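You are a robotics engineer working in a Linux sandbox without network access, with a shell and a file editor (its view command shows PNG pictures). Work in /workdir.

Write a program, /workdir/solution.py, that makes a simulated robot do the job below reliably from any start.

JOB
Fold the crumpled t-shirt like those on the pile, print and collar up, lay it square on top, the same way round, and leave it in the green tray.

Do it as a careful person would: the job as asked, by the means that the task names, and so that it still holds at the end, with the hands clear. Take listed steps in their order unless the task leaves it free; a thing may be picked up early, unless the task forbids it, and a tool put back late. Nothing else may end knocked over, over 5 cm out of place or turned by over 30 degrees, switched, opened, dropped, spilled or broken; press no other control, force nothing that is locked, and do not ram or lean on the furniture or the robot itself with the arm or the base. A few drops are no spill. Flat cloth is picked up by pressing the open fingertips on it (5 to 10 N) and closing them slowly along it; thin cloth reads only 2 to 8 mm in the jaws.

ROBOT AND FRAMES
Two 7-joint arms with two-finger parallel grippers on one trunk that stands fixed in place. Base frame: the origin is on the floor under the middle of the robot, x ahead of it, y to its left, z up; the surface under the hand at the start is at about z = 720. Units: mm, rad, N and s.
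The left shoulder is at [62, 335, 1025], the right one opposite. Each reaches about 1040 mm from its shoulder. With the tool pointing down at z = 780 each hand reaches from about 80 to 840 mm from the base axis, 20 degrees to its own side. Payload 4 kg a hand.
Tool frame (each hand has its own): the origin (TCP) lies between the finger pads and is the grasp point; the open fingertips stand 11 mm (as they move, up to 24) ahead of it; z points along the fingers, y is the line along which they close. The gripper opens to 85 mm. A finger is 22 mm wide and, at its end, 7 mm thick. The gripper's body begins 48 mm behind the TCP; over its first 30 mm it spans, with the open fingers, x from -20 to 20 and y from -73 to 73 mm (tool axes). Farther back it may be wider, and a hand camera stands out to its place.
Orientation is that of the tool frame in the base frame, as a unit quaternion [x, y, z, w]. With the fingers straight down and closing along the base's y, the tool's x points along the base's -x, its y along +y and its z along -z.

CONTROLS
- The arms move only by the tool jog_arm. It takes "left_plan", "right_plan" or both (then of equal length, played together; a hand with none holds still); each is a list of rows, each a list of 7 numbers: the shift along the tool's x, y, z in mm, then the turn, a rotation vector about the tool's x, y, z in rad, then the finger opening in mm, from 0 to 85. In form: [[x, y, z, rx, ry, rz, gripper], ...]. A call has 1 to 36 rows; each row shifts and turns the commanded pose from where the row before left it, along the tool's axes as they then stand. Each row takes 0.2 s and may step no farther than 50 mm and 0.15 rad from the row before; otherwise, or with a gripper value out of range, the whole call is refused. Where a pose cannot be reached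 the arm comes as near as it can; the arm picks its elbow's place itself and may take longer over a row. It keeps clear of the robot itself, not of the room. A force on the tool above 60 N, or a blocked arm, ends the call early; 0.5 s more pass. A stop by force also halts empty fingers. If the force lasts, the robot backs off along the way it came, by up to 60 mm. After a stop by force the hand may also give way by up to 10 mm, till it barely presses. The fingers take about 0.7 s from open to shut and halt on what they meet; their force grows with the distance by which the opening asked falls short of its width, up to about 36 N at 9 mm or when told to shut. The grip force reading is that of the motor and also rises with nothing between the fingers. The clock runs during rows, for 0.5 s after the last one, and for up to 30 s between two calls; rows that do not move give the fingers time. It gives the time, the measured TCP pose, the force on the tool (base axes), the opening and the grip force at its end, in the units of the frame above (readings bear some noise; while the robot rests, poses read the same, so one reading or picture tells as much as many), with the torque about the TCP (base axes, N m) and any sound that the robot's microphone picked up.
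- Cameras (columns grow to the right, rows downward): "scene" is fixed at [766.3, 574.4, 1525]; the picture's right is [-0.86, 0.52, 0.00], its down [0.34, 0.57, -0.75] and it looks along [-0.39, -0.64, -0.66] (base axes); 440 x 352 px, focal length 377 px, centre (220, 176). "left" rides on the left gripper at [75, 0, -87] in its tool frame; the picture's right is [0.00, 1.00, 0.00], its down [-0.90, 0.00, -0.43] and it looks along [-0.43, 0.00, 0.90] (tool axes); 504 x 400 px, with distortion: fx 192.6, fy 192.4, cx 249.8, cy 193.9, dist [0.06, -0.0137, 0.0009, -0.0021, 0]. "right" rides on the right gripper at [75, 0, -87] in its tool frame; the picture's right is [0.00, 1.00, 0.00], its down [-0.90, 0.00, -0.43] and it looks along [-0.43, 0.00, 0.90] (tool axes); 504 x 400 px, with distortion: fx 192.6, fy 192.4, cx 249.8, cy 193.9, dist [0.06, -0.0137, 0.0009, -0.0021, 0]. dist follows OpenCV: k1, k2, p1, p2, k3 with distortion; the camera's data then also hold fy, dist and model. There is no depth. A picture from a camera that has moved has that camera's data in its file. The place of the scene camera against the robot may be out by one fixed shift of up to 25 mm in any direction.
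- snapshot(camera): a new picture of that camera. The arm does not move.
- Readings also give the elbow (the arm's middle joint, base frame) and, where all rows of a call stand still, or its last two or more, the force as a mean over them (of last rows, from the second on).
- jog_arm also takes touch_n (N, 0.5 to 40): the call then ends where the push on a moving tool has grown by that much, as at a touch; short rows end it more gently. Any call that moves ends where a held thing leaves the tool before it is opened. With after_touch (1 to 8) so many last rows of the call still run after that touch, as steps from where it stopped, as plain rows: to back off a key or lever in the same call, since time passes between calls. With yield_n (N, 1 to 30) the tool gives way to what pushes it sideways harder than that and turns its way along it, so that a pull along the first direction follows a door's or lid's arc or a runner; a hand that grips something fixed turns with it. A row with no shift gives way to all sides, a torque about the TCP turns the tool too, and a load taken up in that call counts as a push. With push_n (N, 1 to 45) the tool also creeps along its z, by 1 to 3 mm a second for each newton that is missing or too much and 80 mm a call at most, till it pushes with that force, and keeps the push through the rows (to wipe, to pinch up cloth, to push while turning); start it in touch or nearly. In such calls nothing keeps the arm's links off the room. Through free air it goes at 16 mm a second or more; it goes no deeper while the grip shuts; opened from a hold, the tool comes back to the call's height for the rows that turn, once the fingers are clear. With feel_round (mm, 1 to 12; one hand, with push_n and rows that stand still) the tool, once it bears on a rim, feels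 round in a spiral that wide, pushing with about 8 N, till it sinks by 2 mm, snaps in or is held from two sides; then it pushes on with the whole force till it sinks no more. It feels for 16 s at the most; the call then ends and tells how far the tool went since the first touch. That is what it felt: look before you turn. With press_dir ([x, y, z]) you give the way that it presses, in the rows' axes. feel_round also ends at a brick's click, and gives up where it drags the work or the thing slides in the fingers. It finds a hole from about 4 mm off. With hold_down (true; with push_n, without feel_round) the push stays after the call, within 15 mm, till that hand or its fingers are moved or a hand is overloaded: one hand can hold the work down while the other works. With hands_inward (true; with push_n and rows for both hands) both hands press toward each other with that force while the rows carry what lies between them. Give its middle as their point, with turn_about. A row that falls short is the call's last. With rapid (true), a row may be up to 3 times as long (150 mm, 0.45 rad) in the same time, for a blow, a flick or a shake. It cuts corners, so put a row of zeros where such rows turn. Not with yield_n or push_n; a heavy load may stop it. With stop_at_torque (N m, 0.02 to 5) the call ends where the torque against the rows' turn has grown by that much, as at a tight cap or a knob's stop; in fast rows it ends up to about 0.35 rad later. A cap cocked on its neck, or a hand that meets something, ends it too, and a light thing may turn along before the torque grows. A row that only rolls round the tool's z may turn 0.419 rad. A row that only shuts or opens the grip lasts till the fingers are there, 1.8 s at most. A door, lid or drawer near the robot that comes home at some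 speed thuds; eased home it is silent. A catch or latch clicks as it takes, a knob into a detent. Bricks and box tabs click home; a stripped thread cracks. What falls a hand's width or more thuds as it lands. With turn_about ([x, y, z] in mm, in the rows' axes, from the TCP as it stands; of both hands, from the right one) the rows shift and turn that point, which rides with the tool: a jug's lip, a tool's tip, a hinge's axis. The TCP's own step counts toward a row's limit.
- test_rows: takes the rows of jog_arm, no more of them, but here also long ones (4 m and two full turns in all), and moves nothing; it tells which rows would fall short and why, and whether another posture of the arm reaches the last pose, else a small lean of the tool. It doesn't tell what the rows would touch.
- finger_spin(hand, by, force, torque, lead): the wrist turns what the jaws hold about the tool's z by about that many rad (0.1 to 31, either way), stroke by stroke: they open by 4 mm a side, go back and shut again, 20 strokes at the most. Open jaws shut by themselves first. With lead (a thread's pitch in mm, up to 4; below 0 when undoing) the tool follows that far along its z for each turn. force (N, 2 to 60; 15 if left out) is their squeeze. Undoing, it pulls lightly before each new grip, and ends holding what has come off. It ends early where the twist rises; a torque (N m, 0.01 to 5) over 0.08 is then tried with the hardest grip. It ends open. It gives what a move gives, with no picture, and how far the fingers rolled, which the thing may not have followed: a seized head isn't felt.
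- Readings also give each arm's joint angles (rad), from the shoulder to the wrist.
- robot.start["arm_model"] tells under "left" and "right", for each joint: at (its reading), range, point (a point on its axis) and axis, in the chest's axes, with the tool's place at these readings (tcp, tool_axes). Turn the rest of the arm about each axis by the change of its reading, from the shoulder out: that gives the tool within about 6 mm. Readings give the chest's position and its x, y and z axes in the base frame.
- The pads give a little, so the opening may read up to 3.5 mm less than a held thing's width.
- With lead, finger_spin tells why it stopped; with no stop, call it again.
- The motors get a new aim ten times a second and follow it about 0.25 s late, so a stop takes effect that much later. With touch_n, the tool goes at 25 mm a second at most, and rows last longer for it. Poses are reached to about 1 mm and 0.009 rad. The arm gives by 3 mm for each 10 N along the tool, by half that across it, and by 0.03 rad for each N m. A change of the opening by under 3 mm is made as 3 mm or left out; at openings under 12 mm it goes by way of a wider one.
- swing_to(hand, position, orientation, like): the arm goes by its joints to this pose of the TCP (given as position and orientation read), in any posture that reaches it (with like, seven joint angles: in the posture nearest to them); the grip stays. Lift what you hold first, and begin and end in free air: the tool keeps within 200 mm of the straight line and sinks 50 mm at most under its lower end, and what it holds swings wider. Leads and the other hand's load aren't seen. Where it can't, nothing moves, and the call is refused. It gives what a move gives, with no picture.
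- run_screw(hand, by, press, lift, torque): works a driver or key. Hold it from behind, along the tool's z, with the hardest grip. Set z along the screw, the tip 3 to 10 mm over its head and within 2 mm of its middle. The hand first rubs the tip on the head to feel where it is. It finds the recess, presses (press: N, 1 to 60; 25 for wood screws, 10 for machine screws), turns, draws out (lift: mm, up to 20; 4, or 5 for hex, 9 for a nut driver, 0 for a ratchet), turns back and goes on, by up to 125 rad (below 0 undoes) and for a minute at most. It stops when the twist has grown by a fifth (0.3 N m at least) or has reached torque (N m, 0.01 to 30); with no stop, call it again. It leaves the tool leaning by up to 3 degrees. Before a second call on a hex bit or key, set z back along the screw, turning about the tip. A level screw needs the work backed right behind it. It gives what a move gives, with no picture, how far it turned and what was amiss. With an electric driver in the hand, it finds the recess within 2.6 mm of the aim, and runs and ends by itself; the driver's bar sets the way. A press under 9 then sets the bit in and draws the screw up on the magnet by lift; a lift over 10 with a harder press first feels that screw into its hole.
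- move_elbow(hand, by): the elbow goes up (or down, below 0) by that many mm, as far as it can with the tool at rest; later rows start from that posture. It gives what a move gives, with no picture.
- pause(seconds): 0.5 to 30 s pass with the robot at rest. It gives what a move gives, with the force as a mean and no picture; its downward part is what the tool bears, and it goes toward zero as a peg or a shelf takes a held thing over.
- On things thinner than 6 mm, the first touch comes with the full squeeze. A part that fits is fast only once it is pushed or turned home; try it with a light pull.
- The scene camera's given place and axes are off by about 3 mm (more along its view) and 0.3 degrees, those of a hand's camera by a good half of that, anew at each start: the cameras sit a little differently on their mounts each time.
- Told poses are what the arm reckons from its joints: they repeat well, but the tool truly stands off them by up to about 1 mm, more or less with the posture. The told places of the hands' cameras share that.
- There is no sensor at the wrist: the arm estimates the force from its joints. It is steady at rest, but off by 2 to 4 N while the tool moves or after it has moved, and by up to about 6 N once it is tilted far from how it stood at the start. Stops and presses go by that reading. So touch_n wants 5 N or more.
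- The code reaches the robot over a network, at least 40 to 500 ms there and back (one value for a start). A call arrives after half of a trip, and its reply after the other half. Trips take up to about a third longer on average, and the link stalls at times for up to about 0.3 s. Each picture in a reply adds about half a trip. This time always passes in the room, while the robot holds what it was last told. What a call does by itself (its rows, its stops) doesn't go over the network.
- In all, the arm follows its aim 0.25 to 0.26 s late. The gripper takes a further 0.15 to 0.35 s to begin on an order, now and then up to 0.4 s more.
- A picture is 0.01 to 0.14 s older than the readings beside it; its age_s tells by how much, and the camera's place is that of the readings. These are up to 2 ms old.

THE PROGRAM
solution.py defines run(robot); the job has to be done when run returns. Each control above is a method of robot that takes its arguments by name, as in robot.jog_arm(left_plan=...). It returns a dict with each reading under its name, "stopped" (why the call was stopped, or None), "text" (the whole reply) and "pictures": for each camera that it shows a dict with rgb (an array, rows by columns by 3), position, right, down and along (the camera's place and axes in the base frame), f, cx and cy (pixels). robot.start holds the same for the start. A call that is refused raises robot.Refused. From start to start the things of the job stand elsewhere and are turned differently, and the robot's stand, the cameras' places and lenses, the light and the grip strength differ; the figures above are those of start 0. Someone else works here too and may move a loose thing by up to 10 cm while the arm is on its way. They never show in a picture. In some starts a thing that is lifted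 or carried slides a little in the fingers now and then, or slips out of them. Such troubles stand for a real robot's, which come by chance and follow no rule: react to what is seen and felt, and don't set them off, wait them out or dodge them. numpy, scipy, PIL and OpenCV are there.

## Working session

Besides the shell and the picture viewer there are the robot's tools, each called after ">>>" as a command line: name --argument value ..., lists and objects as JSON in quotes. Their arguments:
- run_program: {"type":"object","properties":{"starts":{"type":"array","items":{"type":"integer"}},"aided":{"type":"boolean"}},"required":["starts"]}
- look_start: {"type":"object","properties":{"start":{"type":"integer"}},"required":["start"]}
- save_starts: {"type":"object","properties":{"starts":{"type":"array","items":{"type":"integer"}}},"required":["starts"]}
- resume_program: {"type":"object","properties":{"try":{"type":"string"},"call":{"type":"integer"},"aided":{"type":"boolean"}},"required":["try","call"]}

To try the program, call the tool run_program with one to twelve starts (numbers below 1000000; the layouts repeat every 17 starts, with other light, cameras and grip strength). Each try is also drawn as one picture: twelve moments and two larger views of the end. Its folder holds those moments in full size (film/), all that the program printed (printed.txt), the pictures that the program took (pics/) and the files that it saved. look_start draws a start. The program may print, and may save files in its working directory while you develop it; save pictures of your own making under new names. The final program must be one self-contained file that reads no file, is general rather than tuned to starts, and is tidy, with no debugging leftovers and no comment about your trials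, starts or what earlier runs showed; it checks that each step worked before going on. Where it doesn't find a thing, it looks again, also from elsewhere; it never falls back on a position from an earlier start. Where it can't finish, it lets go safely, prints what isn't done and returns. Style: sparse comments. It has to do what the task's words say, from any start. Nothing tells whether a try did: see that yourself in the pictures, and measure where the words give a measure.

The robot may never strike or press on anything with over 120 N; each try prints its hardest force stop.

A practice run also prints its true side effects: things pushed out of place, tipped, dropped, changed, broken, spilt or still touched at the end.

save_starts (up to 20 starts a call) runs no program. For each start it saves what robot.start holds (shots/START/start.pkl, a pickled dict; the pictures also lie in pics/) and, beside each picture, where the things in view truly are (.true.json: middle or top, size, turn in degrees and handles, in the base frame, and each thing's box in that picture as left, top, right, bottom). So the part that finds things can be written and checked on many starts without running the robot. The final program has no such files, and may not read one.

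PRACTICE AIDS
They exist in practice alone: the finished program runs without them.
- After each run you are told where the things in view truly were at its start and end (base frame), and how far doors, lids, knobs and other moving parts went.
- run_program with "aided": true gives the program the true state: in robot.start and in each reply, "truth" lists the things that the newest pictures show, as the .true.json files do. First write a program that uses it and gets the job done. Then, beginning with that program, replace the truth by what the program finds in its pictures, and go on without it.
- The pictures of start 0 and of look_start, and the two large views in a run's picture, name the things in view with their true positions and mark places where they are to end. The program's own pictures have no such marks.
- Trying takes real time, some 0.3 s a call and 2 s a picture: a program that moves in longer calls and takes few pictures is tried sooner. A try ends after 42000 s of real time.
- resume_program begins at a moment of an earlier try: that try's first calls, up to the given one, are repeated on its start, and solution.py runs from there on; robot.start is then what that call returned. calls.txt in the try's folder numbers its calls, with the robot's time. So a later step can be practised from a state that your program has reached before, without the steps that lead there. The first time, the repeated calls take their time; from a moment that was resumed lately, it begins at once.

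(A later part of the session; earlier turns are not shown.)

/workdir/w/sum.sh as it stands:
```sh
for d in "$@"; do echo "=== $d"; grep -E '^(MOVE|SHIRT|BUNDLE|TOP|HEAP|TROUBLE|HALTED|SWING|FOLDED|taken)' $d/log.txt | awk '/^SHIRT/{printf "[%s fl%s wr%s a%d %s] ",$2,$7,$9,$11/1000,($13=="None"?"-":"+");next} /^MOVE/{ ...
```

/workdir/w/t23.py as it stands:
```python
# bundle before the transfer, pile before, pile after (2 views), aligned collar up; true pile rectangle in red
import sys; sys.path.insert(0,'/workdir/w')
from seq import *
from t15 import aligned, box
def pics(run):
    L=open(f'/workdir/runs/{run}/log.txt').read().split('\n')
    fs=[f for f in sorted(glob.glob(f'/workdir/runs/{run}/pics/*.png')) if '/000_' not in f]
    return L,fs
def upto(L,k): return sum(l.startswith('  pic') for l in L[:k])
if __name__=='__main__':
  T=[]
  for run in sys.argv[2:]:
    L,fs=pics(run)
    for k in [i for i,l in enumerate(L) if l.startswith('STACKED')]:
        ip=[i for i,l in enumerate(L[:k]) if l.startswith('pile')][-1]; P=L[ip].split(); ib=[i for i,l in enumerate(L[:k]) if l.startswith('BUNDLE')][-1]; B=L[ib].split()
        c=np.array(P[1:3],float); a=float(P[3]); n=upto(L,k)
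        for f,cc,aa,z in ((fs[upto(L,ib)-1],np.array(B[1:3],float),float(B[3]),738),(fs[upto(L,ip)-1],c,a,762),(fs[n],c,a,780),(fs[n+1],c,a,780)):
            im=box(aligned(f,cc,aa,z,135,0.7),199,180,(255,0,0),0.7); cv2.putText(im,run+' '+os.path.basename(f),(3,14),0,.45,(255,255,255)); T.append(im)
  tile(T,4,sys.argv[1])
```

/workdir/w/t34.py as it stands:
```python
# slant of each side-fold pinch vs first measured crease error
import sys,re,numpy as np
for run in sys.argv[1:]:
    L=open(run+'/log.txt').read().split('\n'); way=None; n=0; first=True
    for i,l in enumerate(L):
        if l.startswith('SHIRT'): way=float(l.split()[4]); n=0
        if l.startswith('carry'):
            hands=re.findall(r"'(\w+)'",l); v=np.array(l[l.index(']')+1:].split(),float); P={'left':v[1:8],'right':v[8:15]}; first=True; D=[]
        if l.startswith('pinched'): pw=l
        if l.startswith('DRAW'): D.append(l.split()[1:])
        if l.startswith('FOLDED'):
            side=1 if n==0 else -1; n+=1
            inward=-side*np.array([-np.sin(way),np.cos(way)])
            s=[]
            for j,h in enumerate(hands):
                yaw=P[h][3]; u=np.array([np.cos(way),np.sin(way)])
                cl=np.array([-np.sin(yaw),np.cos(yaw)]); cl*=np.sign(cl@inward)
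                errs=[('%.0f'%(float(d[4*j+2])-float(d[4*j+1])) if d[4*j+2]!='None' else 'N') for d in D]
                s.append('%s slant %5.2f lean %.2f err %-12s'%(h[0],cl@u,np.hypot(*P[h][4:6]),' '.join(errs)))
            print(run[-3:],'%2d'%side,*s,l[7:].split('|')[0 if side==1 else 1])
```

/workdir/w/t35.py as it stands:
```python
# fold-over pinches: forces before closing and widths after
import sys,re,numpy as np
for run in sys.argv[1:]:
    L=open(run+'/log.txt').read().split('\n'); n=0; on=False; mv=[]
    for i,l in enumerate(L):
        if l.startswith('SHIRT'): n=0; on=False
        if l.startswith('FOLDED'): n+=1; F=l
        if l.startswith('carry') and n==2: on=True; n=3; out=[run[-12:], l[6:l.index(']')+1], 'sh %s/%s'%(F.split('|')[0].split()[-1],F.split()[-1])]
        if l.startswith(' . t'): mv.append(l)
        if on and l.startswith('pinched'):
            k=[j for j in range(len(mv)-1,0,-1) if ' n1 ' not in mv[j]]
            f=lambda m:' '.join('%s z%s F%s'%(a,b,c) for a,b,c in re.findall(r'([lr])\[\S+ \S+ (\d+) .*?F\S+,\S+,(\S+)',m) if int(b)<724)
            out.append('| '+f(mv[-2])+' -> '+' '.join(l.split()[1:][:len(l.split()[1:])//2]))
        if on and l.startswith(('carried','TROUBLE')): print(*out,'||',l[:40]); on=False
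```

>>> run_program --starts '[136,137,138,139,140,141,142,143,145,147,149,152]' --aided true

```text
start 136: the program ran to its end; ended at 265 s after 168 calls; force stops 0; side effects: none; picture: runs/014_start136/film.png
truly, at the start (base frame, mm): shirt tray top [645.0, -444.0, 724.0], turned 38.0 degrees; yellow t-shirt middle [432.0, 206.0, 755.0], its own corners (two of the hem, then the upper outer ends) [[421.0, 106.0, 729.0], [464.0, 188.0, 725.0], [523.0, 247.0, 730.0], [333.0, 205.0, 725.0]], the middle of its top edge [435.0, 305.0, 730.0], 22% lying open; folded yellow t-shirt middle [646.0, -452.0, 754.0], turned 39.0 degrees; folded yellow t-shirt middle [654.0, -445.0, 734.0], turned 37.0 degrees; green tray middle [645.0, -444.0, 750.0], turned 38.0 degrees; washing basket middle [426.0, 208.0, 742.0], turned -111.0 degrees
truly, at the end (base frame, mm): yellow t-shirt middle [654.0, -450.0, 777.0], its own corners (two of the hem, then the upper outer ends) [[566.0, -410.0, 774.0], [626.0, -363.0, 774.0], [603.0, -446.0, 785.0], [634.0, -454.0, 775.0]], the middle of its top edge [593.0, -377.0, 772.0], 29% lying open; folded yellow t-shirt middle [647.0, -449.0, 754.0], turned 40.0 degrees; folded yellow t-shirt middle [655.0, -442.0, 734.0], turned 37.0 degrees; green tray middle [646.0, -441.0, 750.0], turned 39.0 degrees; washing basket middle [426.0, 208.0, 742.0], turned -111.0 degrees

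start 137: the program ran to its end; ended at 448 s after 263 calls; force stops 0; side effects: none; picture: runs/014_start137/film.png
truly, at the start (base frame, mm): shirt tray top [728.0, -159.0, 724.0], turned 79.0 degrees; yellow t-shirt middle [376.0, 440.0, 755.0], its own corners (two of the hem, then the upper outer ends) [[383.0, 339.0, 729.0], [411.0, 428.0, 725.0], [458.0, 497.0, 730.0], [279.0, 421.0, 725.0]], the middle of its top edge [361.0, 538.0, 730.0], 23% lying open; washing basket middle [370.0, 441.0, 742.0], turned -100.0 degrees; folded yellow t-shirt middle [734.0, -165.0, 754.0], turned 80.0 degrees; folded yellow t-shirt middle [731.0, -157.0, 734.0], turned 78.0 degrees; green tray middle [728.0, -159.0, 750.0], turned 79.0 degrees
truly, at the end (base frame, mm): shirt tray top [726.0, -156.0, 724.0], turned 79.0 degrees; yellow t-shirt middle [744.0, -155.0, 777.0], its own corners (two of the hem, then the upper outer ends) [[669.0, -193.0, 772.0], [678.0, -105.0, 774.0], [721.0, -130.0, 769.0], [729.0, -183.0, 770.0]], the middle of its top edge [648.0, -147.0, 767.0], 28% lying open; washing basket middle [370.0, 441.0, 742.0], turned -100.0 degrees

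start 138: the program ran to its end; ended at 302 s after 182 calls; force stops 0; side effects: none; picture: runs/014_start138/film.png
truly, at the start (base frame, mm): shirt tray top [669.0, -712.0, 724.0], turned 41.0 degrees; yellow t-shirt middle [433.0, -100.0, 755.0], its own corners (two of the hem, then the upper outer ends) [[425.0, -200.0, 729.0], [465.0, -117.0, 725.0], [522.0, -56.0, 730.0], [334.0, -104.0, 725.0]], the middle of its top edge [432.0, -1.0, 730.0], 23% lying open; washing basket middle [427.0, -98.0, 742.0], turned -109.0 degrees; folded yellow t-shirt middle [671.0, -720.0, 754.0], turned 42.0 degrees; folded yellow t-shirt middle [680.0, -714.0, 734.0], turned 40.0 degrees; green tray middle [669.0, -712.0, 750.0], turned 41.0 degrees
truly, at the end (base frame, mm): shirt tray top [668.0, -714.0, 724.0], turned 41.0 degrees; yellow t-shirt middle [682.0, -723.0, 778.0], its own corners (two of the hem, then the upper outer ends) [[589.0, -683.0, 774.0], [651.0, -636.0, 774.0], [750.0, -696.0, 781.0], [663.0, -694.0, 771.0]], the middle of its top edge [629.0, -650.0, 772.0], 28% lying open

start 139: the program ran to its end; ended at 331 s after 211 calls; force stops 0; side effects: none; picture: runs/014_start139/film.png
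truly, at the start (base frame, mm): shirt tray top [613.0, 201.0, 724.0], turned 155.0 degrees; yellow t-shirt middle [404.0, 549.0, 755.0], its own corners (two of the hem, then the upper outer ends) [[431.0, 452.0, 729.0], [440.0, 544.0, 725.0], [473.0, 621.0, 730.0], [312.0, 512.0, 725.0]], the middle of its top edge [369.0, 642.0, 730.0], 22% lying open; washing basket middle [397.0, 549.0, 742.0], turned -89.0 degrees; folded yellow t-shirt middle [620.0, 205.0, 754.0], turned 156.0 degrees; folded yellow t-shirt middle [611.0, 207.0, 734.0], turned 154.0 degrees; green tray middle [613.0, 201.0, 750.0], turned 155.0 degrees
truly, at the end (base frame, mm): yellow t-shirt middle [618.0, 216.0, 777.0], its own corners (two of the hem, then the upper outer ends) [[616.0, 98.0, 777.0], [540.0, 143.0, 775.0], [623.0, 216.0, 770.0], [718.0, 216.0, 773.0]], the middle of its top edge [571.0, 137.0, 770.0], 30% lying open; washing basket middle [399.0, 550.0, 742.0], turned -90.0 degrees; folded yellow t-shirt middle [618.0, 205.0, 754.0], turned 157.0 degrees; folded yellow t-shirt middle [609.0, 206.0, 734.0], turned 154.0 degrees; green tray middle [611.0, 199.0, 750.0], turned 155.0 degrees

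start 140: the program ran to its end; ended at 670 s after 326 calls; force stops 0; side effects: none; picture: runs/014_start140/film.png
truly, at the start (base frame, mm): shirt tray top [681.0, -376.0, 724.0], turned 16.0 degrees; yellow t-shirt middle [440.0, 353.0, 755.0], its own corners (two of the hem, then the upper outer ends) [[433.0, 253.0, 729.0], [473.0, 337.0, 725.0], [529.0, 398.0, 730.0], [341.0, 349.0, 725.0]], the middle of its top edge [439.0, 453.0, 730.0], 22% lying open; washing basket middle [434.0, 355.0, 742.0], turned -108.0 degrees; folded yellow t-shirt middle [679.0, -384.0, 754.0], turned 17.0 degrees; folded yellow t-shirt middle [680.0, -377.0, 734.0], turned 14.0 degrees; green tray middle [681.0, -376.0, 750.0], turned 16.0 degrees
truly, at the end (base frame, mm): shirt tray top [682.0, -375.0, 724.0], turned 16.0 degrees; yellow t-shirt middle [440.0, -6.0, 725.0], its own corners (two of the hem, then the upper outer ends) [[279.0, 179.0, 722.0], [571.0, 198.0, 722.0], [604.0, -71.0, 729.0], [304.0, -86.0, 721.0]], the middle of its top edge [454.0, -178.0, 722.0], 92% lying open; washing basket middle [435.0, 357.0, 742.0], turned -108.0 degrees; folded yellow t-shirt middle [680.0, -383.0, 754.0], turned 18.0 degrees; folded yellow t-shirt middle [681.0, -376.0, 734.0], turned 15.0 degrees; green tray middle [682.0, -375.0, 750.0], turned 16.0 degrees
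Not done: the shirt is not folded neatly on the pile; the shirt does not come to lie flat.

start 141: the program ran to its end; ended at 404 s after 233 calls; force stops 0; side effects: none; picture: runs/014_start141/film.png
truly, at the start (base frame, mm): shirt tray top [706.0, -485.0, 724.0], turned -71.0 degrees; yellow t-shirt middle [451.0, 217.0, 755.0], its own corners (two of the hem, then the upper outer ends) [[457.0, 116.0, 729.0], [485.0, 205.0, 725.0], [533.0, 273.0, 730.0], [353.0, 199.0, 725.0]], the middle of its top edge [436.0, 315.0, 730.0], 23% lying open; washing basket middle [444.0, 218.0, 742.0], turned -101.0 degrees; folded yellow t-shirt middle [699.0, -484.0, 754.0], turned -69.0 degrees; folded yellow t-shirt middle [706.0, -484.0, 734.0], turned -72.0 degrees; green tray middle [706.0, -485.0, 750.0], turned -71.0 degrees
truly, at the end (base frame, mm): yellow t-shirt middle [685.0, -487.0, 779.0], its own corners (two of the hem, then the upper outer ends) [[758.0, -402.0, 774.0], [784.0, -496.0, 778.0], [701.0, -461.0, 770.0], [652.0, -458.0, 780.0]], the middle of its top edge [777.0, -451.0, 774.0], 28% lying open; washing basket middle [447.0, 221.0, 742.0], turned -101.0 degrees; folded yellow t-shirt middle [693.0, -482.0, 754.0], turned -70.0 degrees; folded yellow t-shirt middle [700.0, -482.0, 734.0], turned -72.0 degrees; green tray middle [701.0, -484.0, 750.0], turned -71.0 degrees

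start 142: the program ran to its end; ended at 262 s after 168 calls; force stops 0; side effects: none; picture: runs/014_start142/film.png
truly, at the start (base frame, mm): shirt tray top [703.0, -355.0, 724.0], turned -67.0 degrees; yellow t-shirt middle [520.0, 386.0, 755.0], its own corners (two of the hem, then the upper outer ends) [[504.0, 287.0, 729.0], [551.0, 366.0, 725.0], [613.0, 422.0, 730.0], [421.0, 390.0, 725.0]], the middle of its top edge [528.0, 485.0, 730.0], 23% lying open; washing basket middle [514.0, 388.0, 742.0], turned -114.0 degrees; folded yellow t-shirt middle [695.0, -354.0, 754.0], turned -66.0 degrees; folded yellow t-shirt middle [702.0, -354.0, 734.0], turned -68.0 degrees; green tray middle [703.0, -355.0, 750.0], turned -67.0 degrees
truly, at the end (base frame, mm): yellow t-shirt middle [693.0, -356.0, 778.0], its own corners (two of the hem, then the upper outer ends) [[759.0, -290.0, 781.0], [789.0, -362.0, 775.0], [691.0, -348.0, 769.0], [679.0, -304.0, 773.0]], the middle of its top edge [782.0, -330.0, 773.0], 27% lying open; washing basket middle [515.0, 390.0, 742.0], turned -114.0 degrees; folded yellow t-shirt middle [692.0, -354.0, 754.0], turned -66.0 degrees; folded yellow t-shirt middle [700.0, -354.0, 734.0], turned -69.0 degrees; green tray middle [702.0, -354.0, 750.0], turned -67.0 degrees

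start 143: the program ran to its end; ended at 315 s after 181 calls; force stops 0; side effects: none; picture: runs/014_start143/film.png
truly, at the start (base frame, mm): shirt tray top [750.0, -343.0, 724.0], turned 56.0 degrees; yellow t-shirt middle [562.0, 127.0, 755.0], its own corners (two of the hem, then the upper outer ends) [[594.0, 31.0, 729.0], [598.0, 124.0, 725.0], [627.0, 202.0, 730.0], [473.0, 85.0, 725.0]], the middle of its top edge [523.0, 218.0, 730.0], 23% lying open; washing basket middle [556.0, 126.0, 742.0], turned -86.0 degrees; folded yellow t-shirt middle [753.0, -350.0, 754.0], turned 57.0 degrees; folded yellow t-shirt middle [757.0, -345.0, 734.0], turned 55.0 degrees; green tray middle [750.0, -343.0, 750.0], turned 56.0 degrees
truly, at the end (base frame, mm): yellow t-shirt middle [763.0, -351.0, 776.0], its own corners (two of the hem, then the upper outer ends) [[665.0, -335.0, 775.0], [712.0, -266.0, 774.0], [770.0, -298.0, 774.0], [766.0, -363.0, 770.0]], the middle of its top edge [675.0, -310.0, 771.0], 29% lying open; folded yellow t-shirt middle [756.0, -351.0, 754.0], turned 58.0 degrees; washing basket middle [556.0, 128.0, 742.0], turned -86.0 degrees; folded yellow t-shirt middle [761.0, -346.0, 734.0], turned 55.0 degrees; green tray middle [753.0, -344.0, 750.0], turned 57.0 degrees

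start 145: the program ran to its end; ended at 300 s after 168 calls; force stops 0; side effects: none; picture: runs/014_start145/film.png
truly, at the start (base frame, mm): shirt tray top [575.0, -421.0, 724.0], turned -108.0 degrees; yellow t-shirt middle [536.0, 170.0, 755.0], its own corners (two of the hem, then the upper outer ends) [[515.0, 71.0, 729.0], [565.0, 149.0, 725.0], [630.0, 202.0, 730.0], [437.0, 178.0, 725.0]], the middle of its top edge [547.0, 269.0, 730.0], 23% lying open; folded yellow t-shirt middle [570.0, -415.0, 754.0], turned -107.0 degrees; folded yellow t-shirt middle [571.0, -424.0, 734.0], turned -110.0 degrees; green tray middle [575.0, -421.0, 750.0], turned -108.0 degrees; washing basket middle [529.0, 173.0, 742.0], turned -116.0 degrees
truly, at the end (base frame, mm): yellow t-shirt middle [574.0, -421.0, 778.0], its own corners (two of the hem, then the upper outer ends) [[664.0, -415.0, 780.0], [638.0, -475.0, 774.0], [590.0, -450.0, 769.0], [593.0, -405.0, 777.0]], the middle of its top edge [667.0, -435.0, 772.0], 28% lying open; folded yellow t-shirt middle [574.0, -415.0, 754.0], turned -107.0 degrees; folded yellow t-shirt middle [575.0, -424.0, 734.0], turned -110.0 degrees; green tray middle [579.0, -422.0, 750.0], turned -108.0 degrees; washing basket middle [530.0, 174.0, 742.0], turned -116.0 degrees

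start 147: the program ran to its end; ended at 273 s after 158 calls; force stops 0; side effects: none; picture: runs/014_start147/film.png
truly, at the start (base frame, mm): shirt tray top [501.0, -169.0, 724.0], turned -63.0 degrees; yellow t-shirt middle [429.0, 493.0, 755.0], its own corners (two of the hem, then the upper outer ends) [[425.0, 392.0, 729.0], [462.0, 478.0, 725.0], [517.0, 541.0, 730.0], [330.0, 485.0, 725.0]], the middle of its top edge [424.0, 592.0, 730.0], 22% lying open; folded yellow t-shirt middle [493.0, -169.0, 754.0], turned -61.0 degrees; washing basket middle [423.0, 495.0, 742.0], turned -107.0 degrees; folded yellow t-shirt middle [500.0, -171.0, 734.0], turned -64.0 degrees; green tray middle [501.0, -169.0, 750.0], turned -63.0 degrees
truly, at the end (base frame, mm): shirt tray top [503.0, -173.0, 724.0], turned -63.0 degrees; yellow t-shirt middle [497.0, -177.0, 776.0], its own corners (two of the hem, then the upper outer ends) [[554.0, -77.0, 774.0], [596.0, -159.0, 774.0], [517.0, -133.0, 782.0], [474.0, -168.0, 770.0]], the middle of its top edge [581.0, -135.0, 772.0], 30% lying open; washing basket middle [423.0, 495.0, 742.0], turned -107.0 degrees; folded yellow t-shirt middle [495.0, -173.0, 754.0], turned -61.0 degrees; folded yellow t-shirt middle [502.0, -175.0, 734.0], turned -64.0 degrees; green tray middle [503.0, -173.0, 750.0], turned -63.0 degrees

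start 149: the program ran to its end; ended at 675 s after 389 calls; force stops 0; side effects: none; picture: runs/014_start149/film.png
truly, at the start (base frame, mm): shirt tray top [661.0, -395.0, 724.0], turned -67.0 degrees; yellow t-shirt middle [656.0, 257.0, 755.0], its own corners (two of the hem, then the upper outer ends) [[638.0, 157.0, 729.0], [686.0, 237.0, 725.0], [749.0, 291.0, 730.0], [557.0, 263.0, 725.0]], the middle of its top edge [665.0, 355.0, 730.0], 22% lying open; folded yellow t-shirt middle [654.0, -393.0, 754.0], turned -66.0 degrees; folded yellow t-shirt middle [661.0, -394.0, 734.0], turned -69.0 degrees; green tray middle [661.0, -395.0, 750.0], turned -67.0 degrees; washing basket middle [650.0, 259.0, 742.0], turned -115.0 degrees
truly, at the end (base frame, mm): shirt tray top [663.0, -396.0, 724.0], turned -67.0 degrees; yellow t-shirt middle [650.0, 22.0, 729.0], its own corners (two of the hem, then the upper outer ends) [[509.0, 197.0, 722.0], [743.0, 129.0, 758.0], [798.0, -46.0, 726.0], [477.0, -38.0, 721.0]], the middle of its top edge [653.0, -139.0, 722.0], 71% lying open; folded yellow t-shirt middle [653.0, -399.0, 754.0], turned -67.0 degrees; folded yellow t-shirt middle [660.0, -399.0, 734.0], turned -69.0 degrees; green tray middle [663.0, -396.0, 750.0], turned -67.0 degrees; washing basket middle [650.0, 258.0, 742.0], turned -115.0 degrees
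Not done: the shirt is not folded neatly on the pile; the shirt does not come to lie flat.

start 152: the program ran to its end; ended at 677 s after 368 calls; force stops 0; side effects: none; picture: runs/014_start152/film.png
truly, at the start (base frame, mm): shirt tray top [616.0, -455.0, 724.0], turned -22.0 degrees; yellow t-shirt middle [500.0, 209.0, 755.0], its own corners (two of the hem, then the upper outer ends) [[527.0, 112.0, 729.0], [536.0, 204.0, 725.0], [569.0, 281.0, 730.0], [408.0, 171.0, 725.0]], the middle of its top edge [465.0, 302.0, 730.0], 23% lying open; folded yellow t-shirt middle [610.0, -460.0, 754.0], turned -21.0 degrees; washing basket middle [493.0, 208.0, 742.0], turned -89.0 degrees; folded yellow t-shirt middle [618.0, -461.0, 734.0], turned -23.0 degrees; green tray middle [616.0, -455.0, 750.0], turned -22.0 degrees
truly, at the end (base frame, mm): yellow t-shirt middle [611.0, -469.0, 778.0], its own corners (two of the hem, then the upper outer ends) [[599.0, -372.0, 774.0], [675.0, -409.0, 776.0], [665.0, -492.0, 774.0], [576.0, -454.0, 773.0]], the middle of its top edge [645.0, -380.0, 771.0], 29% lying open; folded yellow t-shirt middle [608.0, -466.0, 754.0], turned -21.0 degrees; folded yellow t-shirt middle [617.0, -467.0, 734.0], turned -23.0 degrees; green tray middle [616.0, -461.0, 750.0], turned -22.0 degrees; washing basket middle [495.0, 208.0, 742.0], turned -89.0 degrees
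```

```bash
cd /workdir; grep -H VARIANT runs/014_*/log.txt | grep -v None; bash w/sum.sh runs/014_*; python3 w/t21.py runs/014_*
```

```text
runs/014_start140/log.txt:VARIANT {'fail': 'the shirt does not lie neatly'}
runs/014_start149/log.txt:VARIANT {'fail': 'the shirt does not lie neatly'}
runs/014_start152/log.txt:VARIANT {'fail': 'the shirt does not lie neatly'}
=== runs/014_start136
tip [0.50 fl192 wr40 a58 -] ends [0.67 fl115 wr34 a89 -] hem [0.88 fl15 wr2.78 a117 -]  87 87 87 85 84 86 84 85 84 | 145 145 145 145 145 171 178 176 156 87 87 87 87 86 86 86 84 84 | 83 85 83 81 78 76 76 76 74
BUNDLE 455 115 1.57 190 174 18 1.40 
BUNDLE 455 114 1.57 192 174 19 1.33 
TOP 790 780 792 1.22 -2.99 184 176 13 -2.80 -0.01 
=== runs/014_start137
SWING tip [0.59 fl239 wr157 a58 +] shoulders [0.54 fl178 wr22 a59 -] tip [0.38 fl270 wr80 a50 -] shoulders [0.53 fl147 wr37 a68 -] hem [0.53 fl139 wr28 a69 -] tip [0.49 fl271 wr155 a41 -] ends [0.51 fl143 wr77 a70 -] hem [0.46 fl73 wr37 a79 -] ends [0.41 fl204 wr161 a47 +] tip [0.49 fl295 wr195 a40 -] shoulders [0.48 fl61 wr26 a97 -] ends [0.52 fl168 wr37 a82 -] shoulders [0.71 fl22 wr6.07 a107 -]  73 78 83 86 86 87 84 83 83 | 134 135 139 142 143 163 175 181 155 74 79 84 87 86 87 85 83 83 | 88 87 86 84 81 80 78 75 73
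BUNDLE 466 123 1.60 189 172 24 2.81 
BUNDLE 468 124 1.57 188 172 22 5.76 
TOP 794 786 798 -2.18 -3.40 189 165 23 2.54 0.04 
=== runs/014_start138
tip [0.40 fl177 wr38 a50 -] ends [0.81 fl180 wr78 a86 +] shoulders [0.79 fl17 wr8.12 a110 -] hem HALTED [0.92 fl8.99 wr2.09 a116 -]  83 84 84 85 84 82 81 80 76 | 141 142 144 145 148 190 197 187 160 83 85 85 85 84 82 81 80 76 | 88 88 87 85 83 79 78 79 78
BUNDLE 499 -4.16 1.44 187 172 8.13 -7.27 
BUNDLE 499 -4.20 1.43 186 172 8.05 -7.00 
TOP 792 778 798 -2.63 -3.41 188 174 5.41 -11 -0.01 
=== runs/014_start139
tip [0.41 fl262 wr74 a46 -] ends [0.69 fl189 wr131 a79 +] shoulders [0.62 fl31 wr13 a104 -] shoulders [0.68 fl21 wr15 a106 -] hem [0.84 fl20 wr2.70 a111 -] shoulders [0.80 fl13 wr3.33 a110 -]  86 85 86 86 87 88 87 88 85 | 136 137 138 139 140 162 163 154 140 82 83 83 84 85 86 85 86 84 | 85 85 82 84 83 78 76 78 74
BUNDLE 469 -117 -1.51 186 179 5.18 -7.17 
BUNDLE 469 -117 -1.53 187 179 5.24 -7.31 
TOP 790 772 800 -1.88 -3.13 188 186 -5.29 -8.36 -0.07 
=== runs/014_start140
tip [0.37 fl228 wr19 a44 -] ends [0.67 fl107 wr52 a92 -] hem [0.90 fl14 wr2.28 a117 -]  18 25 29 30 32 31 31 32 33 | 143 143 143 146 146 170 192 177 145
TROUBLE a side fold is crooked [0.59 fl129 wr43 a68 -] ends [0.42 fl230 wr147 a51 -] tip [0.41 fl208 wr30 a67 -] ends [0.61 fl129 wr28 a84 -] hem [1.02 fl13 wr10 a117 +] shoulders [0.72 fl20 wr12 a108 -] hem [0.82 fl12 wr12 a111 -] shoulders [0.94 fl10 wr2.98 a116 -]  84 87 90 90 89 87 87 86 85 | 141 142 141 141 140 187 199 179 147 83 87 90 91 88 88 86 85 84 | 92 88 85 84 82 81 78 77 77
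BUNDLE 459 122 1.59 187 182 16 5.42 
BUNDLE 459 122 1.57 188 182 16 5.62 
TOP 790 778 794 -4.81 2.56 181 192 11 1.77 -0.03 
TROUBLE FORCED the shirt does not lie neatly on the pile 
HEAP 779 793 pile [0.42 fl270 wr67 a31 -] tip [0.34 fl166 wr41 a48 -] ends [0.69 fl211 wr156 a70 +] shoulders 
TROUBLE the shirt does not come to lie flat 
=== runs/014_start141
tip [0.42 fl273 wr23 a49 -] ends [0.33 fl218 wr157 a44 -] tip [0.40 fl175 wr50 a41 -] tip [0.37 fl214 wr29 a48 -] ends [0.65 fl127 wr35 a85 -] hem [1.02 fl16 wr10 a118 +] shoulders [0.67 fl49 wr18 a106 -] shoulders HALTED [0.90 fl11 wr6.46 a116 -] hem [0.89 fl10 wr2.85 a115 -]  81 82 84 87 88 89 87 87 89 | 142 144 144 145 146 191 195 182 166 82 84 85 87 88 89 88 88 89 | 87 84 82 80 79 77 76 83 88
BUNDLE 548 23 1.48 185 176 18 -2.31 
BUNDLE 548 22 1.48 185 176 18 -2.43 
TOP 798 776 804 0.41 -0.06 178 175 12 -4.42 -0.05 
=== runs/014_start142
tip [0.44 fl236 wr176 a56 +] ends [0.68 fl117 wr28 a85 -] hem [0.83 fl13 wr2.11 a113 -]  88 90 91 89 88 90 88 85 87 | 144 144 143 143 144 152 176 166 131 88 90 91 89 88 90 88 87 87 | 85 78 79 77 77 76 75 77 73
BUNDLE 564 171 1.62 179 170 18 6.34 
BUNDLE 565 171 1.62 179 169 18 7.19 
TOP 796 784 800 5.66 0.96 181 166 15 0.61 -0.05 
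=== runs/014_start143
tip [0.35 fl195 wr42 a46 -] ends [0.79 fl179 wr41 a87 +] shoulders [0.81 fl17 wr13 a112 -] hem [0.91 fl6.99 wr3.02 a117 -]  81 84 86 86 85 85 84 82 83 | 142 144 146 147 148 165 197 187 156 81 84 85 87 85 85 84 83 83 | 89 89 85 81 79 76 75 74 73
BUNDLE 538 202 1.77 186 179 16 5.11 
BUNDLE 538 201 1.78 186 179 16 4.93 
TOP 792 782 794 2.19 -0.02 184 179 14 6.03 0.03 
=== runs/014_start145
tip [0.37 fl204 wr22 a47 -] ends [0.72 fl94 wr38 a96 -] hem [0.88 fl10 wr2.02 a114 -]  87 87 88 88 88 87 86 84 83 | 144 145 146 147 147 185 196 181 158 87 87 88 88 88 86 84 84 83 | 83 82 81 79 78 76 76 75 74
BUNDLE 558 148 1.63 173 168 30 5.65 
BUNDLE 558 148 1.63 174 168 29 5.88 
TOP 796 786 798 6.72 6.48 179 173 21 7.00 -0.01 
=== runs/014_start147
tip [0.33 fl223 wr23 a44 -] ends [0.72 fl103 wr41 a95 -] hem [0.91 fl16 wr3.24 a118 -]  80 82 83 83 85 85 85 85 84 | 144 144 144 145 146 185 194 178 151 81 83 83 83 84 85 84 85 84 | 86 89 88 87 85 83 80 79 76
BUNDLE 468 97 1.65 183 175 11 -4.32 
BUNDLE 468 97 1.63 181 174 11 -3.95 
TOP 788 778 792 4.13 -3.53 181 187 11 -6.51 0.00 
=== runs/014_start149
tip [0.38 fl147 wr27 a51 -] ends [0.72 fl199 wr148 a75 +] shoulders [0.76 fl10 wr7.72 a109 -] hem [0.85 fl13 wr2.48 a112 -]  88 86 78 72 70 63 66 64 58 | 136 140 141 144 146 183 192 185 154
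TROUBLE a side fold is crooked [0.63 fl85 wr42 a83 -] ends [0.40 fl225 wr164 a61 -] tip [0.52 fl254 wr160 a52 -] shoulders [0.85 fl17 wr2.52 a113 -]  75 81 85 87 86 86 86 85 83 | 138 141 142 141 144 181 177 168 123 74 81 85 87 86 86 85 85 83 | 87 86 85 83 80 77 76 75 72
BUNDLE 623 140 1.75 173 172 23 -12 
BUNDLE 624 140 1.76 175 172 23 -11 
TOP 792 784 794 2.29 -3.62 180 169 17 -4.23 -0.05 
TROUBLE FORCED the shirt does not lie neatly on the pile 
HEAP 787 798 pile [0.56 fl275 wr154 a41 -] shoulders [0.39 fl217 wr25 a58 -] tip [0.50 fl202 wr36 a60 +] ends [0.57 fl225 wr50 a66 -] shoulders [0.48 fl101 wr36 a89 -] ends [0.58 fl241 wr51 a64 -] shoulders [0.59 fl99 wr26 a93 +] shoulders [0.46 fl111 wr25 a83 -] ends [0.41 fl240 wr54 a49 -] shoulders [0.36 fl113 wr25 a76 -] ends [0.56 fl211 wr149 a70 -] shoulders HALTED 
TROUBLE the shirt does not come to lie flat 
=== runs/014_start152
tip [0.42 fl227 wr44 a53 -] ends [0.83 fl181 wr110 a86 +] shoulders [0.74 fl22 wr12 a108 -] hem [0.89 fl15 wr2.15 a115 -]  91 91 91 92 92 92 90 91 89 | 139 141 143 144 146 166 180 193 145 91 89 91 92 92 92 90 91 88 | 86 87 85 82 81 79 80 78 75
BUNDLE 496 118 1.60 184 183 9 -0.91 
BUNDLE 497 117 1.60 187 184 9 -0.66 
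TOP 792 774 796 -0.18 4.65 180 182 8.00 3.65 -0.01 
TROUBLE FORCED the shirt does not lie neatly on the pile 
HEAP 779 795 pile [0.53 fl283 wr48 a39 -] shoulders [0.42 fl197 wr31 a51 -] hem [0.54 fl67 wr31 a91 -] hem [1.00 fl8.99 wr8.71 a114 +] shoulders [0.81 fl12 wr11 a111 -] hem [0.89 fl11 wr2.93 a115 -]  86 89 90 92 93 92 90 89 86 | 142 143 142 144 145 166 185 175 158 84 89 90 92 93 92 89 89 86 | 80 81 79 78 77 76 75 75 76
BUNDLE 507 116 1.60 179 175 12 -4.89 
BUNDLE 507 115 1.61 180 176 12 -4.85 
TOP 792 786 794 4.62 2.15 182 181 18 -5.50 0.01 
tart136 table ( -86, -83) (  77, -88) (  78,  88) ( -94,  77) | pile ( -88, -88) (  87, -87) (  80,  92) ( -91,  73) z 782 771 766 785 | neck (  90,  -4) top 799.0 | 1.22 -2.99 184 176 13 -2.80 -0.01 | mypile (   0,  -1)
tart137 table ( -93, -87) (  83, -67) (  85,  70) ( -92,  83) | pile ( -90, -98) (  88, -84) (  76,  79) (-102,  66) z 776 780 781 791 | neck (  84,  -1) top 796.0 | -2.18 -3.40 189 165 23 2.54 0.04 | mypile (  -1,  -4)
tart138 table ( -92, -83) (  80, -89) (  83,  84) ( -82,  76) | pile ( -97, -83) (  78, -96) (  85,  81) ( -87,  75) z 777 775 764 774 | neck (  79, -19) top 798.0 | -2.63 -3.41 188 174 5.41 -11 -0.01 | mypile (  -2,  -1)
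tart139 table ( -86, -90) (  85, -90) (  85,  84) ( -90,  78) | pile ( -94, -90) (  91, -96) (  98,  84) ( -93,  76) z 779 761 762 781 | neck (  81, -17) top 807.0 | -1.88 -3.13 188 186 -5.29 -8.36 -0.07 | mypile (   1,  -2)
tart140 table ( -92, -84) (  69, -88) (  86,  82) ( -92,  90) | pile ( -97, -89) (  65, -99) (  72,  97) ( -95,  84) z 780 772 787 773 | neck (  86,   6) top 798.0 | -4.81 2.56 181 192 11 1.77 -0.03 | mypile (  -1,  -3)
tart141 table ( -93, -76) (  83, -75) (  92,  85) ( -83,  84) | pile ( -89, -85) (  76, -99) (  87,  89) ( -89,  72) z 777 765 768 775 | neck (  90,  -1) top 804.0 | 0.41 -0.06 178 175 12 -4.42 -0.05 | mypile (   1,  -3)
tart142 table ( -90, -71) (  81, -84) (  86,  90) ( -79,  89) | pile ( -89, -74) (  89, -89) (  92,  84) ( -77,  82) z 778 768 764 786 | neck (  92, -15) top 800.0 | 5.66 0.96 181 166 15 0.61 -0.05 | mypile (   3,  -3)
tart143 table ( -84, -88) (  78, -89) (  80,  89) ( -91,  83) | pile ( -85, -94) (  84, -92) (  85,  88) ( -93,  79) z 773 764 763 784 | neck (  90,   9) top 795.0 | 2.19 -0.02 184 179 14 6.03 0.03 | mypile (  -0,  -3)
tart145 table ( -80, -83) (  78, -87) (  82,  87) ( -78,  85) | pile ( -78, -88) (  93, -86) (  79,  98) ( -86,  72) z 775 785 789 787 | neck (  94,   7) top 798.0 | 6.72 6.48 179 173 21 7.00 -0.01 | mypile (   1,  -1)
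tart147 table ( -83, -85) (  86, -90) (  96,  82) ( -71,  85) | pile ( -85, -88) (  96, -90) (  91,  97) ( -81,  80) z 781 765 763 780 | neck (  93,  -9) top 797.0 | 4.13 -3.53 181 187 11 -6.51 0.00 | mypile (  -3,   0)
tart149 table ( -80, -74) (  80, -82) (  89,  85) ( -74,  86) | pile ( -93, -73) (  77, -97) (  87,  82) ( -80,  85) z 777 778 774 778 | neck (  92, -12) top 799.0 | 2.29 -3.62 180 169 17 -4.23 -0.05 | mypile (   1,  -1)
tart152 table ( -90, -85) (  82, -88) (  94,  84) ( -88,  87) | pile ( -95, -86) (  88, -86) (  88,  94) ( -90,  86) z 774 770 761 779 | neck (  83,   4) top 801.0 | -0.18 4.65 180 182 8.00 3.65 -0.01 | mypile (  -2,  -3)
tart152 table ( -83, -84) (  86, -79) (  91,  83) ( -79,  84) | pile ( -85, -92) (  93, -82) (  81,  94) ( -86,  76) z 774 777 774 780 | neck (  94,  -4) top 797.0 | 4.62 2.15 182 181 18 -5.50 0.01 | mypile (  -2,  -4)
```

```bash
cd /workdir && python3 w/t34.py runs/014_*; python3 w/t35.py runs/014_*
```

```text
136  1 l slant  0.00 lean 0.00 err 3 2          r slant  0.00 lean 0.00 err 2 2          87 87 87 85 84 86 84 85 84 
136 -1 l slant -0.00 lean 0.00 err 6 3 1        r slant -0.00 lean 0.00 err 4 1 1         83 85 83 81 78 76 76 76 74
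137  1 l slant -0.00 lean 0.00 err -2 -4 -6     r slant -0.00 lean 0.00 err 14 6 0       73 78 83 86 86 87 84 83 83 
137 -1 l slant  0.00 lean 0.00 err 8 -1 -2      r slant  0.00 lean 0.00 err 10 4 0        88 87 86 84 81 80 78 75 73
138  1 l slant  0.00 lean 0.00 err 5 4 0        r slant  0.00 lean 0.00 err -1 -1 -1     83 84 84 85 84 82 81 80 76 
138 -1 l slant -0.00 lean 0.00 err 4 0 -1       r slant -0.00 lean 0.00 err 6 4 1         88 88 87 85 83 79 78 79 78
139  1 r slant  0.00 lean 0.00 err 11 1 -2      l slant  0.00 lean 0.00 err 18 4 1       86 85 86 86 87 88 87 88 85 
139 -1 r slant -0.00 lean 0.00 err -2 -4        l slant -0.00 lean 0.00 err 8 2           85 85 82 84 83 78 76 78 74
140  1 l slant -0.00 lean 0.00 err 10 0 -3      r slant -0.00 lean 0.00 err 14 7 -1      18 25 29 30 32 31 31 32 33 
140  1 l slant  0.00 lean 0.00 err 10 0 -1      r slant  0.00 lean 0.00 err 14 4 0       84 87 90 90 89 87 87 86 85 
140 -1 l slant -0.00 lean 0.00 err 1 -7         r slant -0.00 lean 0.00 err 16 0          92 88 85 84 82 81 78 77 77
141  1 l slant -0.00 lean 0.00 err 12 2 -2      r slant -0.00 lean 0.00 err 15 6 2       81 82 84 87 88 89 87 87 89 
141 -1 l slant  0.00 lean 0.00 err -6           r slant  0.00 lean 0.00 err 1             87 84 82 80 79 77 76 83 88
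142  1 l slant -0.00 lean 0.00 err 2 0 -2       r slant -0.34 lean 0.24 err 11 6 1       88 90 91 89 88 90 88 85 87 
142 -1 l slant  0.00 lean 0.00 err -1           r slant  0.00 lean 0.00 err -1            85 78 79 77 77 76 75 77 73
143  1 l slant -0.00 lean 0.00 err 8 0 -2       r slant -0.65 lean 0.27 err 14 4 1       81 84 86 86 85 85 84 82 83 
143 -1 l slant  0.00 lean 0.00 err 5 0 -2       r slant  0.00 lean 0.00 err 8 5 0         89 89 85 81 79 76 75 74 73
145  1 l slant -0.00 lean 0.00 err 6 0          r slant -0.34 lean 0.12 err 18 0         87 87 88 88 88 87 86 84 83 
145 -1 l slant  0.00 lean 0.00 err 5 0 -3       r slant  0.00 lean 0.00 err 4 3 0         83 82 81 79 78 76 76 75 74
147  1 l slant  0.00 lean 0.00 err 9 4 0        r slant  0.00 lean 0.00 err 5 1 1        80 82 83 83 85 85 85 85 84 
147 -1 l slant -0.00 lean 0.00 err 8 2          r slant -0.00 lean 0.00 err 6 0           86 89 88 87 85 83 80 79 76
149  1 l slant  0.34 lean 0.18 err 17 -13       r slant -0.65 lean 0.39 err 32 -2        88 86 78 72 70 63 66 64 58 
149  1 l slant -0.00 lean 0.00 err 13 -1        r slant -0.89 lean 0.42 err 11 1         75 81 85 87 86 86 86 85 83 
149 -1 l slant  0.00 lean 0.00 err 9 2          r slant  0.00 lean 0.00 err 5 1           87 86 85 83 80 77 76 75 72
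152  1 l slant  0.00 lean 0.00 err 2 2 1        r slant  0.00 lean 0.00 err 4 5 2        91 91 91 92 92 92 90 91 89 
152 -1 l slant -0.00 lean 0.00 err 5 3 3 2      r slant -0.00 lean 0.00 err 4 2 1 0       86 87 85 82 81 79 80 78 75
152  1 l slant -0.00 lean 0.00 err 4 3 -0       r slant -0.00 lean 0.00 err 2 2 2        86 89 90 92 93 92 90 89 86 
152 -1 l slant  0.00 lean 0.00 err 7 3 0        r slant  0.00 lean 0.00 err 6 2 0         80 81 79 78 77 76 75 75 76
014_start136 ['right', 'left'] sh 84/74 | r z718 F5 -> 2.80 | l z718 F10 -> 6.40 || carried 2.00 4.80
014_start137 ['left', 'right'] sh 83/73 | l z718 F3 -> 5.20 | r z718 F11 -> 6.00 || carried 4.10 4.10
014_start138 ['right', 'left'] sh 76/78 | r z718 F7 -> 4.00 | l z718 F7 -> 4.00 || carried 3.20 4.00
014_start139 ['left', 'right'] sh 84/74 | l z718 F4 -> 3.90 | r z718 F4 -> 3.60 || carried 3.10 3.10
014_start140 ['left', 'right'] sh 84/77 | l z718 F4 -> 4.40 | r z718 F7 -> 3.60 || carried 3.20 2.80
014_start141 ['right', 'left'] sh 89/88 | r z718 F4 -> 3.30 | l z718 F3 -> 3.70 || carried 3.00 3.30
014_start142 ['left', 'right'] sh 87/73 | l z718 F4 -> 3.20 | r z718 F3 -> 3.50 || carried 3.20 3.50
014_start143 ['left', 'right'] sh 83/73 | l z718 F7 -> 4.40 | r z718 F3 -> 4.00 || carried 3.60 3.20
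014_start145 ['right', 'left'] sh 83/74 | r z718 F3 -> 3.20 | l z718 F5 -> 4.30 || carried 2.40 4.30
014_start147 ['right', 'left'] sh 84/76 | r z718 F4 -> 4.30 | l z718 F5 -> 1.50 || carried 2.40 1.30
014_start149 ['right', 'left'] sh 83/72 | r z718 F4 -> 4.00 | l z718 F9 -> 0.90 | l z717 F7 -> 4.40 || carried 3.30 3.30
014_start152 ['left', 'right'] sh 88/75 | l z718 F3 -> 6.80 | r z718 F4 -> 2.10 || carried 2.50 1.50
014_start152 ['right', 'left'] sh 86/76 | r z718 F1 -> 2.90 | l z718 F5 -> 4.40 || carried 2.90 4.40
```

```bash
cd /workdir && python3 w/t23.py w/o1.png 014_start136 014_start137 014_start138 014_start139 014_start140 014_start141 && python3 w/t23.py w/o2.png 014_start142 014_start143 014_start145 014_start147 014_start149 014_start152 && python3 - <<'E'
import cv2,numpy as np
ims=[]
for f in ('w/o1.png','w/o2.png'):
    a=cv2.imread(f); w=a.shape[1]//4; h=w
    for r in range(a.shape[0]//h): ims.append(np.hstack([a[r*h:(r+1)*h,:w],a[r*h:(r+1)*h,3*w:]]))
while len(ims)%3: ims.append(ims[0]*0)
cv2.imwrite('w/o3.png',cv2.resize(np.vstack([np.hstack(ims[i:i+3]) for i in range(0,len(ims),3)]),None,fx=.85,fy=.85,interpolation=cv2.INTER_AREA))
E
grep -n -B3 -A14 '^DRAW' runs/014_start140/log.txt | grep -v joints | cut -c1-220 | head -60
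```

```text
148-  pic 22 right
149-  truth centre=428 16 726 corners=535 219 726 305 209 726 280 -105 732 544 -147 729 top_z=754 own_corners=305 209 726 500 209 743 445 -84 741 291 -56 729 lies_open=0.76 neck=450 -162 722
150-crease 96 97 97 97 98 98 99 99 98 97 55 of 55
151:DRAW left 84 94.0 18 right 84 98.0 25
152- . t137.1 dt3.5 r147 n2 l[482 195 734 -1.56 l0.00 e1 F-0,-0,1 w2.8 g10 el42] r[419 -70 738 -1.56 l0.00 e2 F0,0,-1 w2.4 g9 el18] 
154-  pic 23 left
155-  truth centre=423 15 726 corners=523 219 724 305 209 726 280 -105 732 535 -152 727 top_z=756 own_corners=305 209 726 482 209 743 421 -85 741 291 -56 729 lies_open=0.74 neck=450 -162 722
156-crease 80 81 82 82 83 84 84 86 87 62 of 62
157-  pic 24 right
158-crease 89 90 90 90 90 92 92 92 91 91 55 of 55
159:DRAW left 84 84.0 -0 right 84 91.0 12
160- . t139.9 dt2.8 r105 n2 l[482 195 734 -1.56 l0.00 e1 F-0,-1,1 w2.8 g10 el42] r[406 -70 738 -1.56 l0.00 e2 F1,1,0 w2.4 g8 el17] 
162-  pic 25 left
163-  truth centre=421 15 726 corners=520 219 730 305 209 726 280 -105 732 526 -157 724 top_z=756 own_corners=305 209 726 482 209 743 408 -85 741 291 -56 729 lies_open=0.72 neck=450 -162 722
164-crease 79 80 80 80 81 81 81 81 83 62 of 62
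165-  pic 26 right
166-crease 82 83 83 83 83 83 82 82 82 82 55 of 55
167:DRAW left 84 81.0 -6 right 84 83.0 -2
168- . t143.9 dt4.0 r129 n5 l[447 195 844 -1.56 l0.00 e1 F-0,-0,1 w39.6 g0 el39] r[371 -70 848 -1.56 l0.00 e1 F0,1,-1 w40.4 g0 el19] 
170- . t146.8 dt2.9 r63 n5 l[350 192 1120 0.03 l0.20 e2 F0,-1,-0 w85.2 g0 el6] r[362 -147 1120 0.03 l0.20 e1 F0,1,-2 w85.2 g0 el10] 
172-  pic 27 left
173-  truth centre=394 11 729 corners=458 217 724 305 209 726 280 -105 731 475 -168 727 top_z=761 own_corners=305 209 726 414 173 731 376 -31 750 291 -56 729 lies_open=0.56 neck=450 -162 722
174-  pic 28 right
175-FOLDED 18 25 29 30 32 31 31 32 33 | 143 143 143 146 146 170 192 177 145
176-CHECK the shirt moved as a side was folded 0.13 15 3.98 12
177-CHECK a side fold is crooked 66 18
178-TROUBLE a side fold is crooked
179- . t149.5 dt2.7 r11 n1 l[350 192 1120 0.03 l0.20 e2 F0,-1,-0 w85.2 g0 el6] r[362 -147 1120 0.03 l0.20 e1 F0,0,-1 w85.2 g0 el10] 
181- . t150.7 dt1.2 r4 n1 l[350 192 1120 0.03 l0.20 e2 F0,-1,-0 w85.2 g0 el6] r[362 -147 1120 0.03 l0.20 e1 F0,0,-1 w85.2 g0 el10] 
--
391-crease 83 84 86 90 93 95 96 96 96 60 of 62
392-  pic 56 right
393-crease 97 97 97 97 97 98 98 99 99 100 55 of 55
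394:DRAW left 84 94.0 18 right 84 98.0 25
395- . t358.6 dt3.5 r71 n2 l[501 176 734 -1.60 l0.00 e1 F-0,-1,1 w2.8 g22 el54] r[433 -76 738 -1.60 l0.00 e2 F1,0,-1 w3.2 g7 el59] 
397-  pic 57 left
398-  truth centre=432 -1.00 726 corners=321 205 722 291 -116 733 526 -179 730 534 198 724 top_z=749 own_corners=321 205 722 501 190 745 430 -88 737 283 -63 728 lies_open=0.74 neck=450 -181 722
399-crease 75 78 79 82 83 85 86 88 89 62 of 62
400-  pic 58 right
401-  truth centre=432 -1.00 726 corners=321 205 722 291 -116 733 526 -179 730 534 198 724 top_z=749 own_corners=321 205 722 501 190 745 430 -88 736 283 -63 728 lies_open=0.74 neck=450 -181 722
402-crease 89 88 88 88 88 88 89 89 90 90 55 of 55
403:DRAW left 84 84.0 -0 right 84 88.0 7
404- . t361.4 dt2.8 r66 n2 l[501 176 734 -1.60 l0.00 e1 F-0,-1,1 w2.8 g22 el54] r[426 -75 738 -1.60 l0.00 e3 F0,1,-1 w3.2 g7 el58] 
406-  pic 59 left
407-  truth centre=431 -1.00 726 corners=321 205 722 291 -116 733 526 -179 729 534 198 725 top_z=748 own_corners=321 205 722 501 190 745 423 -88 736 283 -63 728 lies_open=0.74 neck=450 -181 722
408-crease 75 78 79 81 82 85 86 86 86 62 of 62
409-  pic 60 right
410-crease 86 85 85 85 84 84 84 84 83 83 55 of 55
411:DRAW left 84 83.0 -2 right 84 84.0 -0
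412- . t365.2 dt3.8 r67 n5 l[466 177 844 -1.60 l0.00 e2 F-1,0,0 w39.6 g0 el50] r[391 -74 848 -1.60 l0.00 e3 F-0,-0,-0 w40.4 g0 el60] 
414- . t368.0 dt2.8 r6 n5 l[364 176 1120 0.01 l0.20 e4 F-0,-0,0 w85.2 g0 el7] r[367 -163 1120 0.01 l0.20 e2 F-0,1,-1 w85.2 g0 el5] 
416-  pic 61 left
417-  truth centre=432 -1.00 725 corners=321 205 722 291 -116 733 526 -179 729 540 196 733 top_z=746 own_corners=321 205 722 489 192 736 416 -85 730 283 -63 728 lies_open=0.75 neck=450 -181 722
418-  pic 62 right
419-FOLDED 84 87 90 90 89 87 87 86 85 | 141 142 141 141 140 187 199 179 147
420-CHECK the shirt moved as a side was folded 2.89 15 2.24 12
421-CHECK a side fold is crooked 6.29 18
422-carry ['left', 'right'] 0.05 339 177 720 -1.60 0.00 0.00 0.00 281 -55 720 -1.60 0.00 0.00 0.00
423-carry ['left', 'right'] 0.05 339 177 720 -1.60 0.00 0.00 0.00 281 -55 720 -1.60 0.00 0.00 0.00
424- . t372.6 dt4.6 r13 n5 l[320 178 850 -1.60 l0.00 e3 F0,-0,1 w38.4 g0 el2] r[259 -54 850 -1.60 l0.00 e3 F0,1,-0 w44.4 g0 el33] 
```

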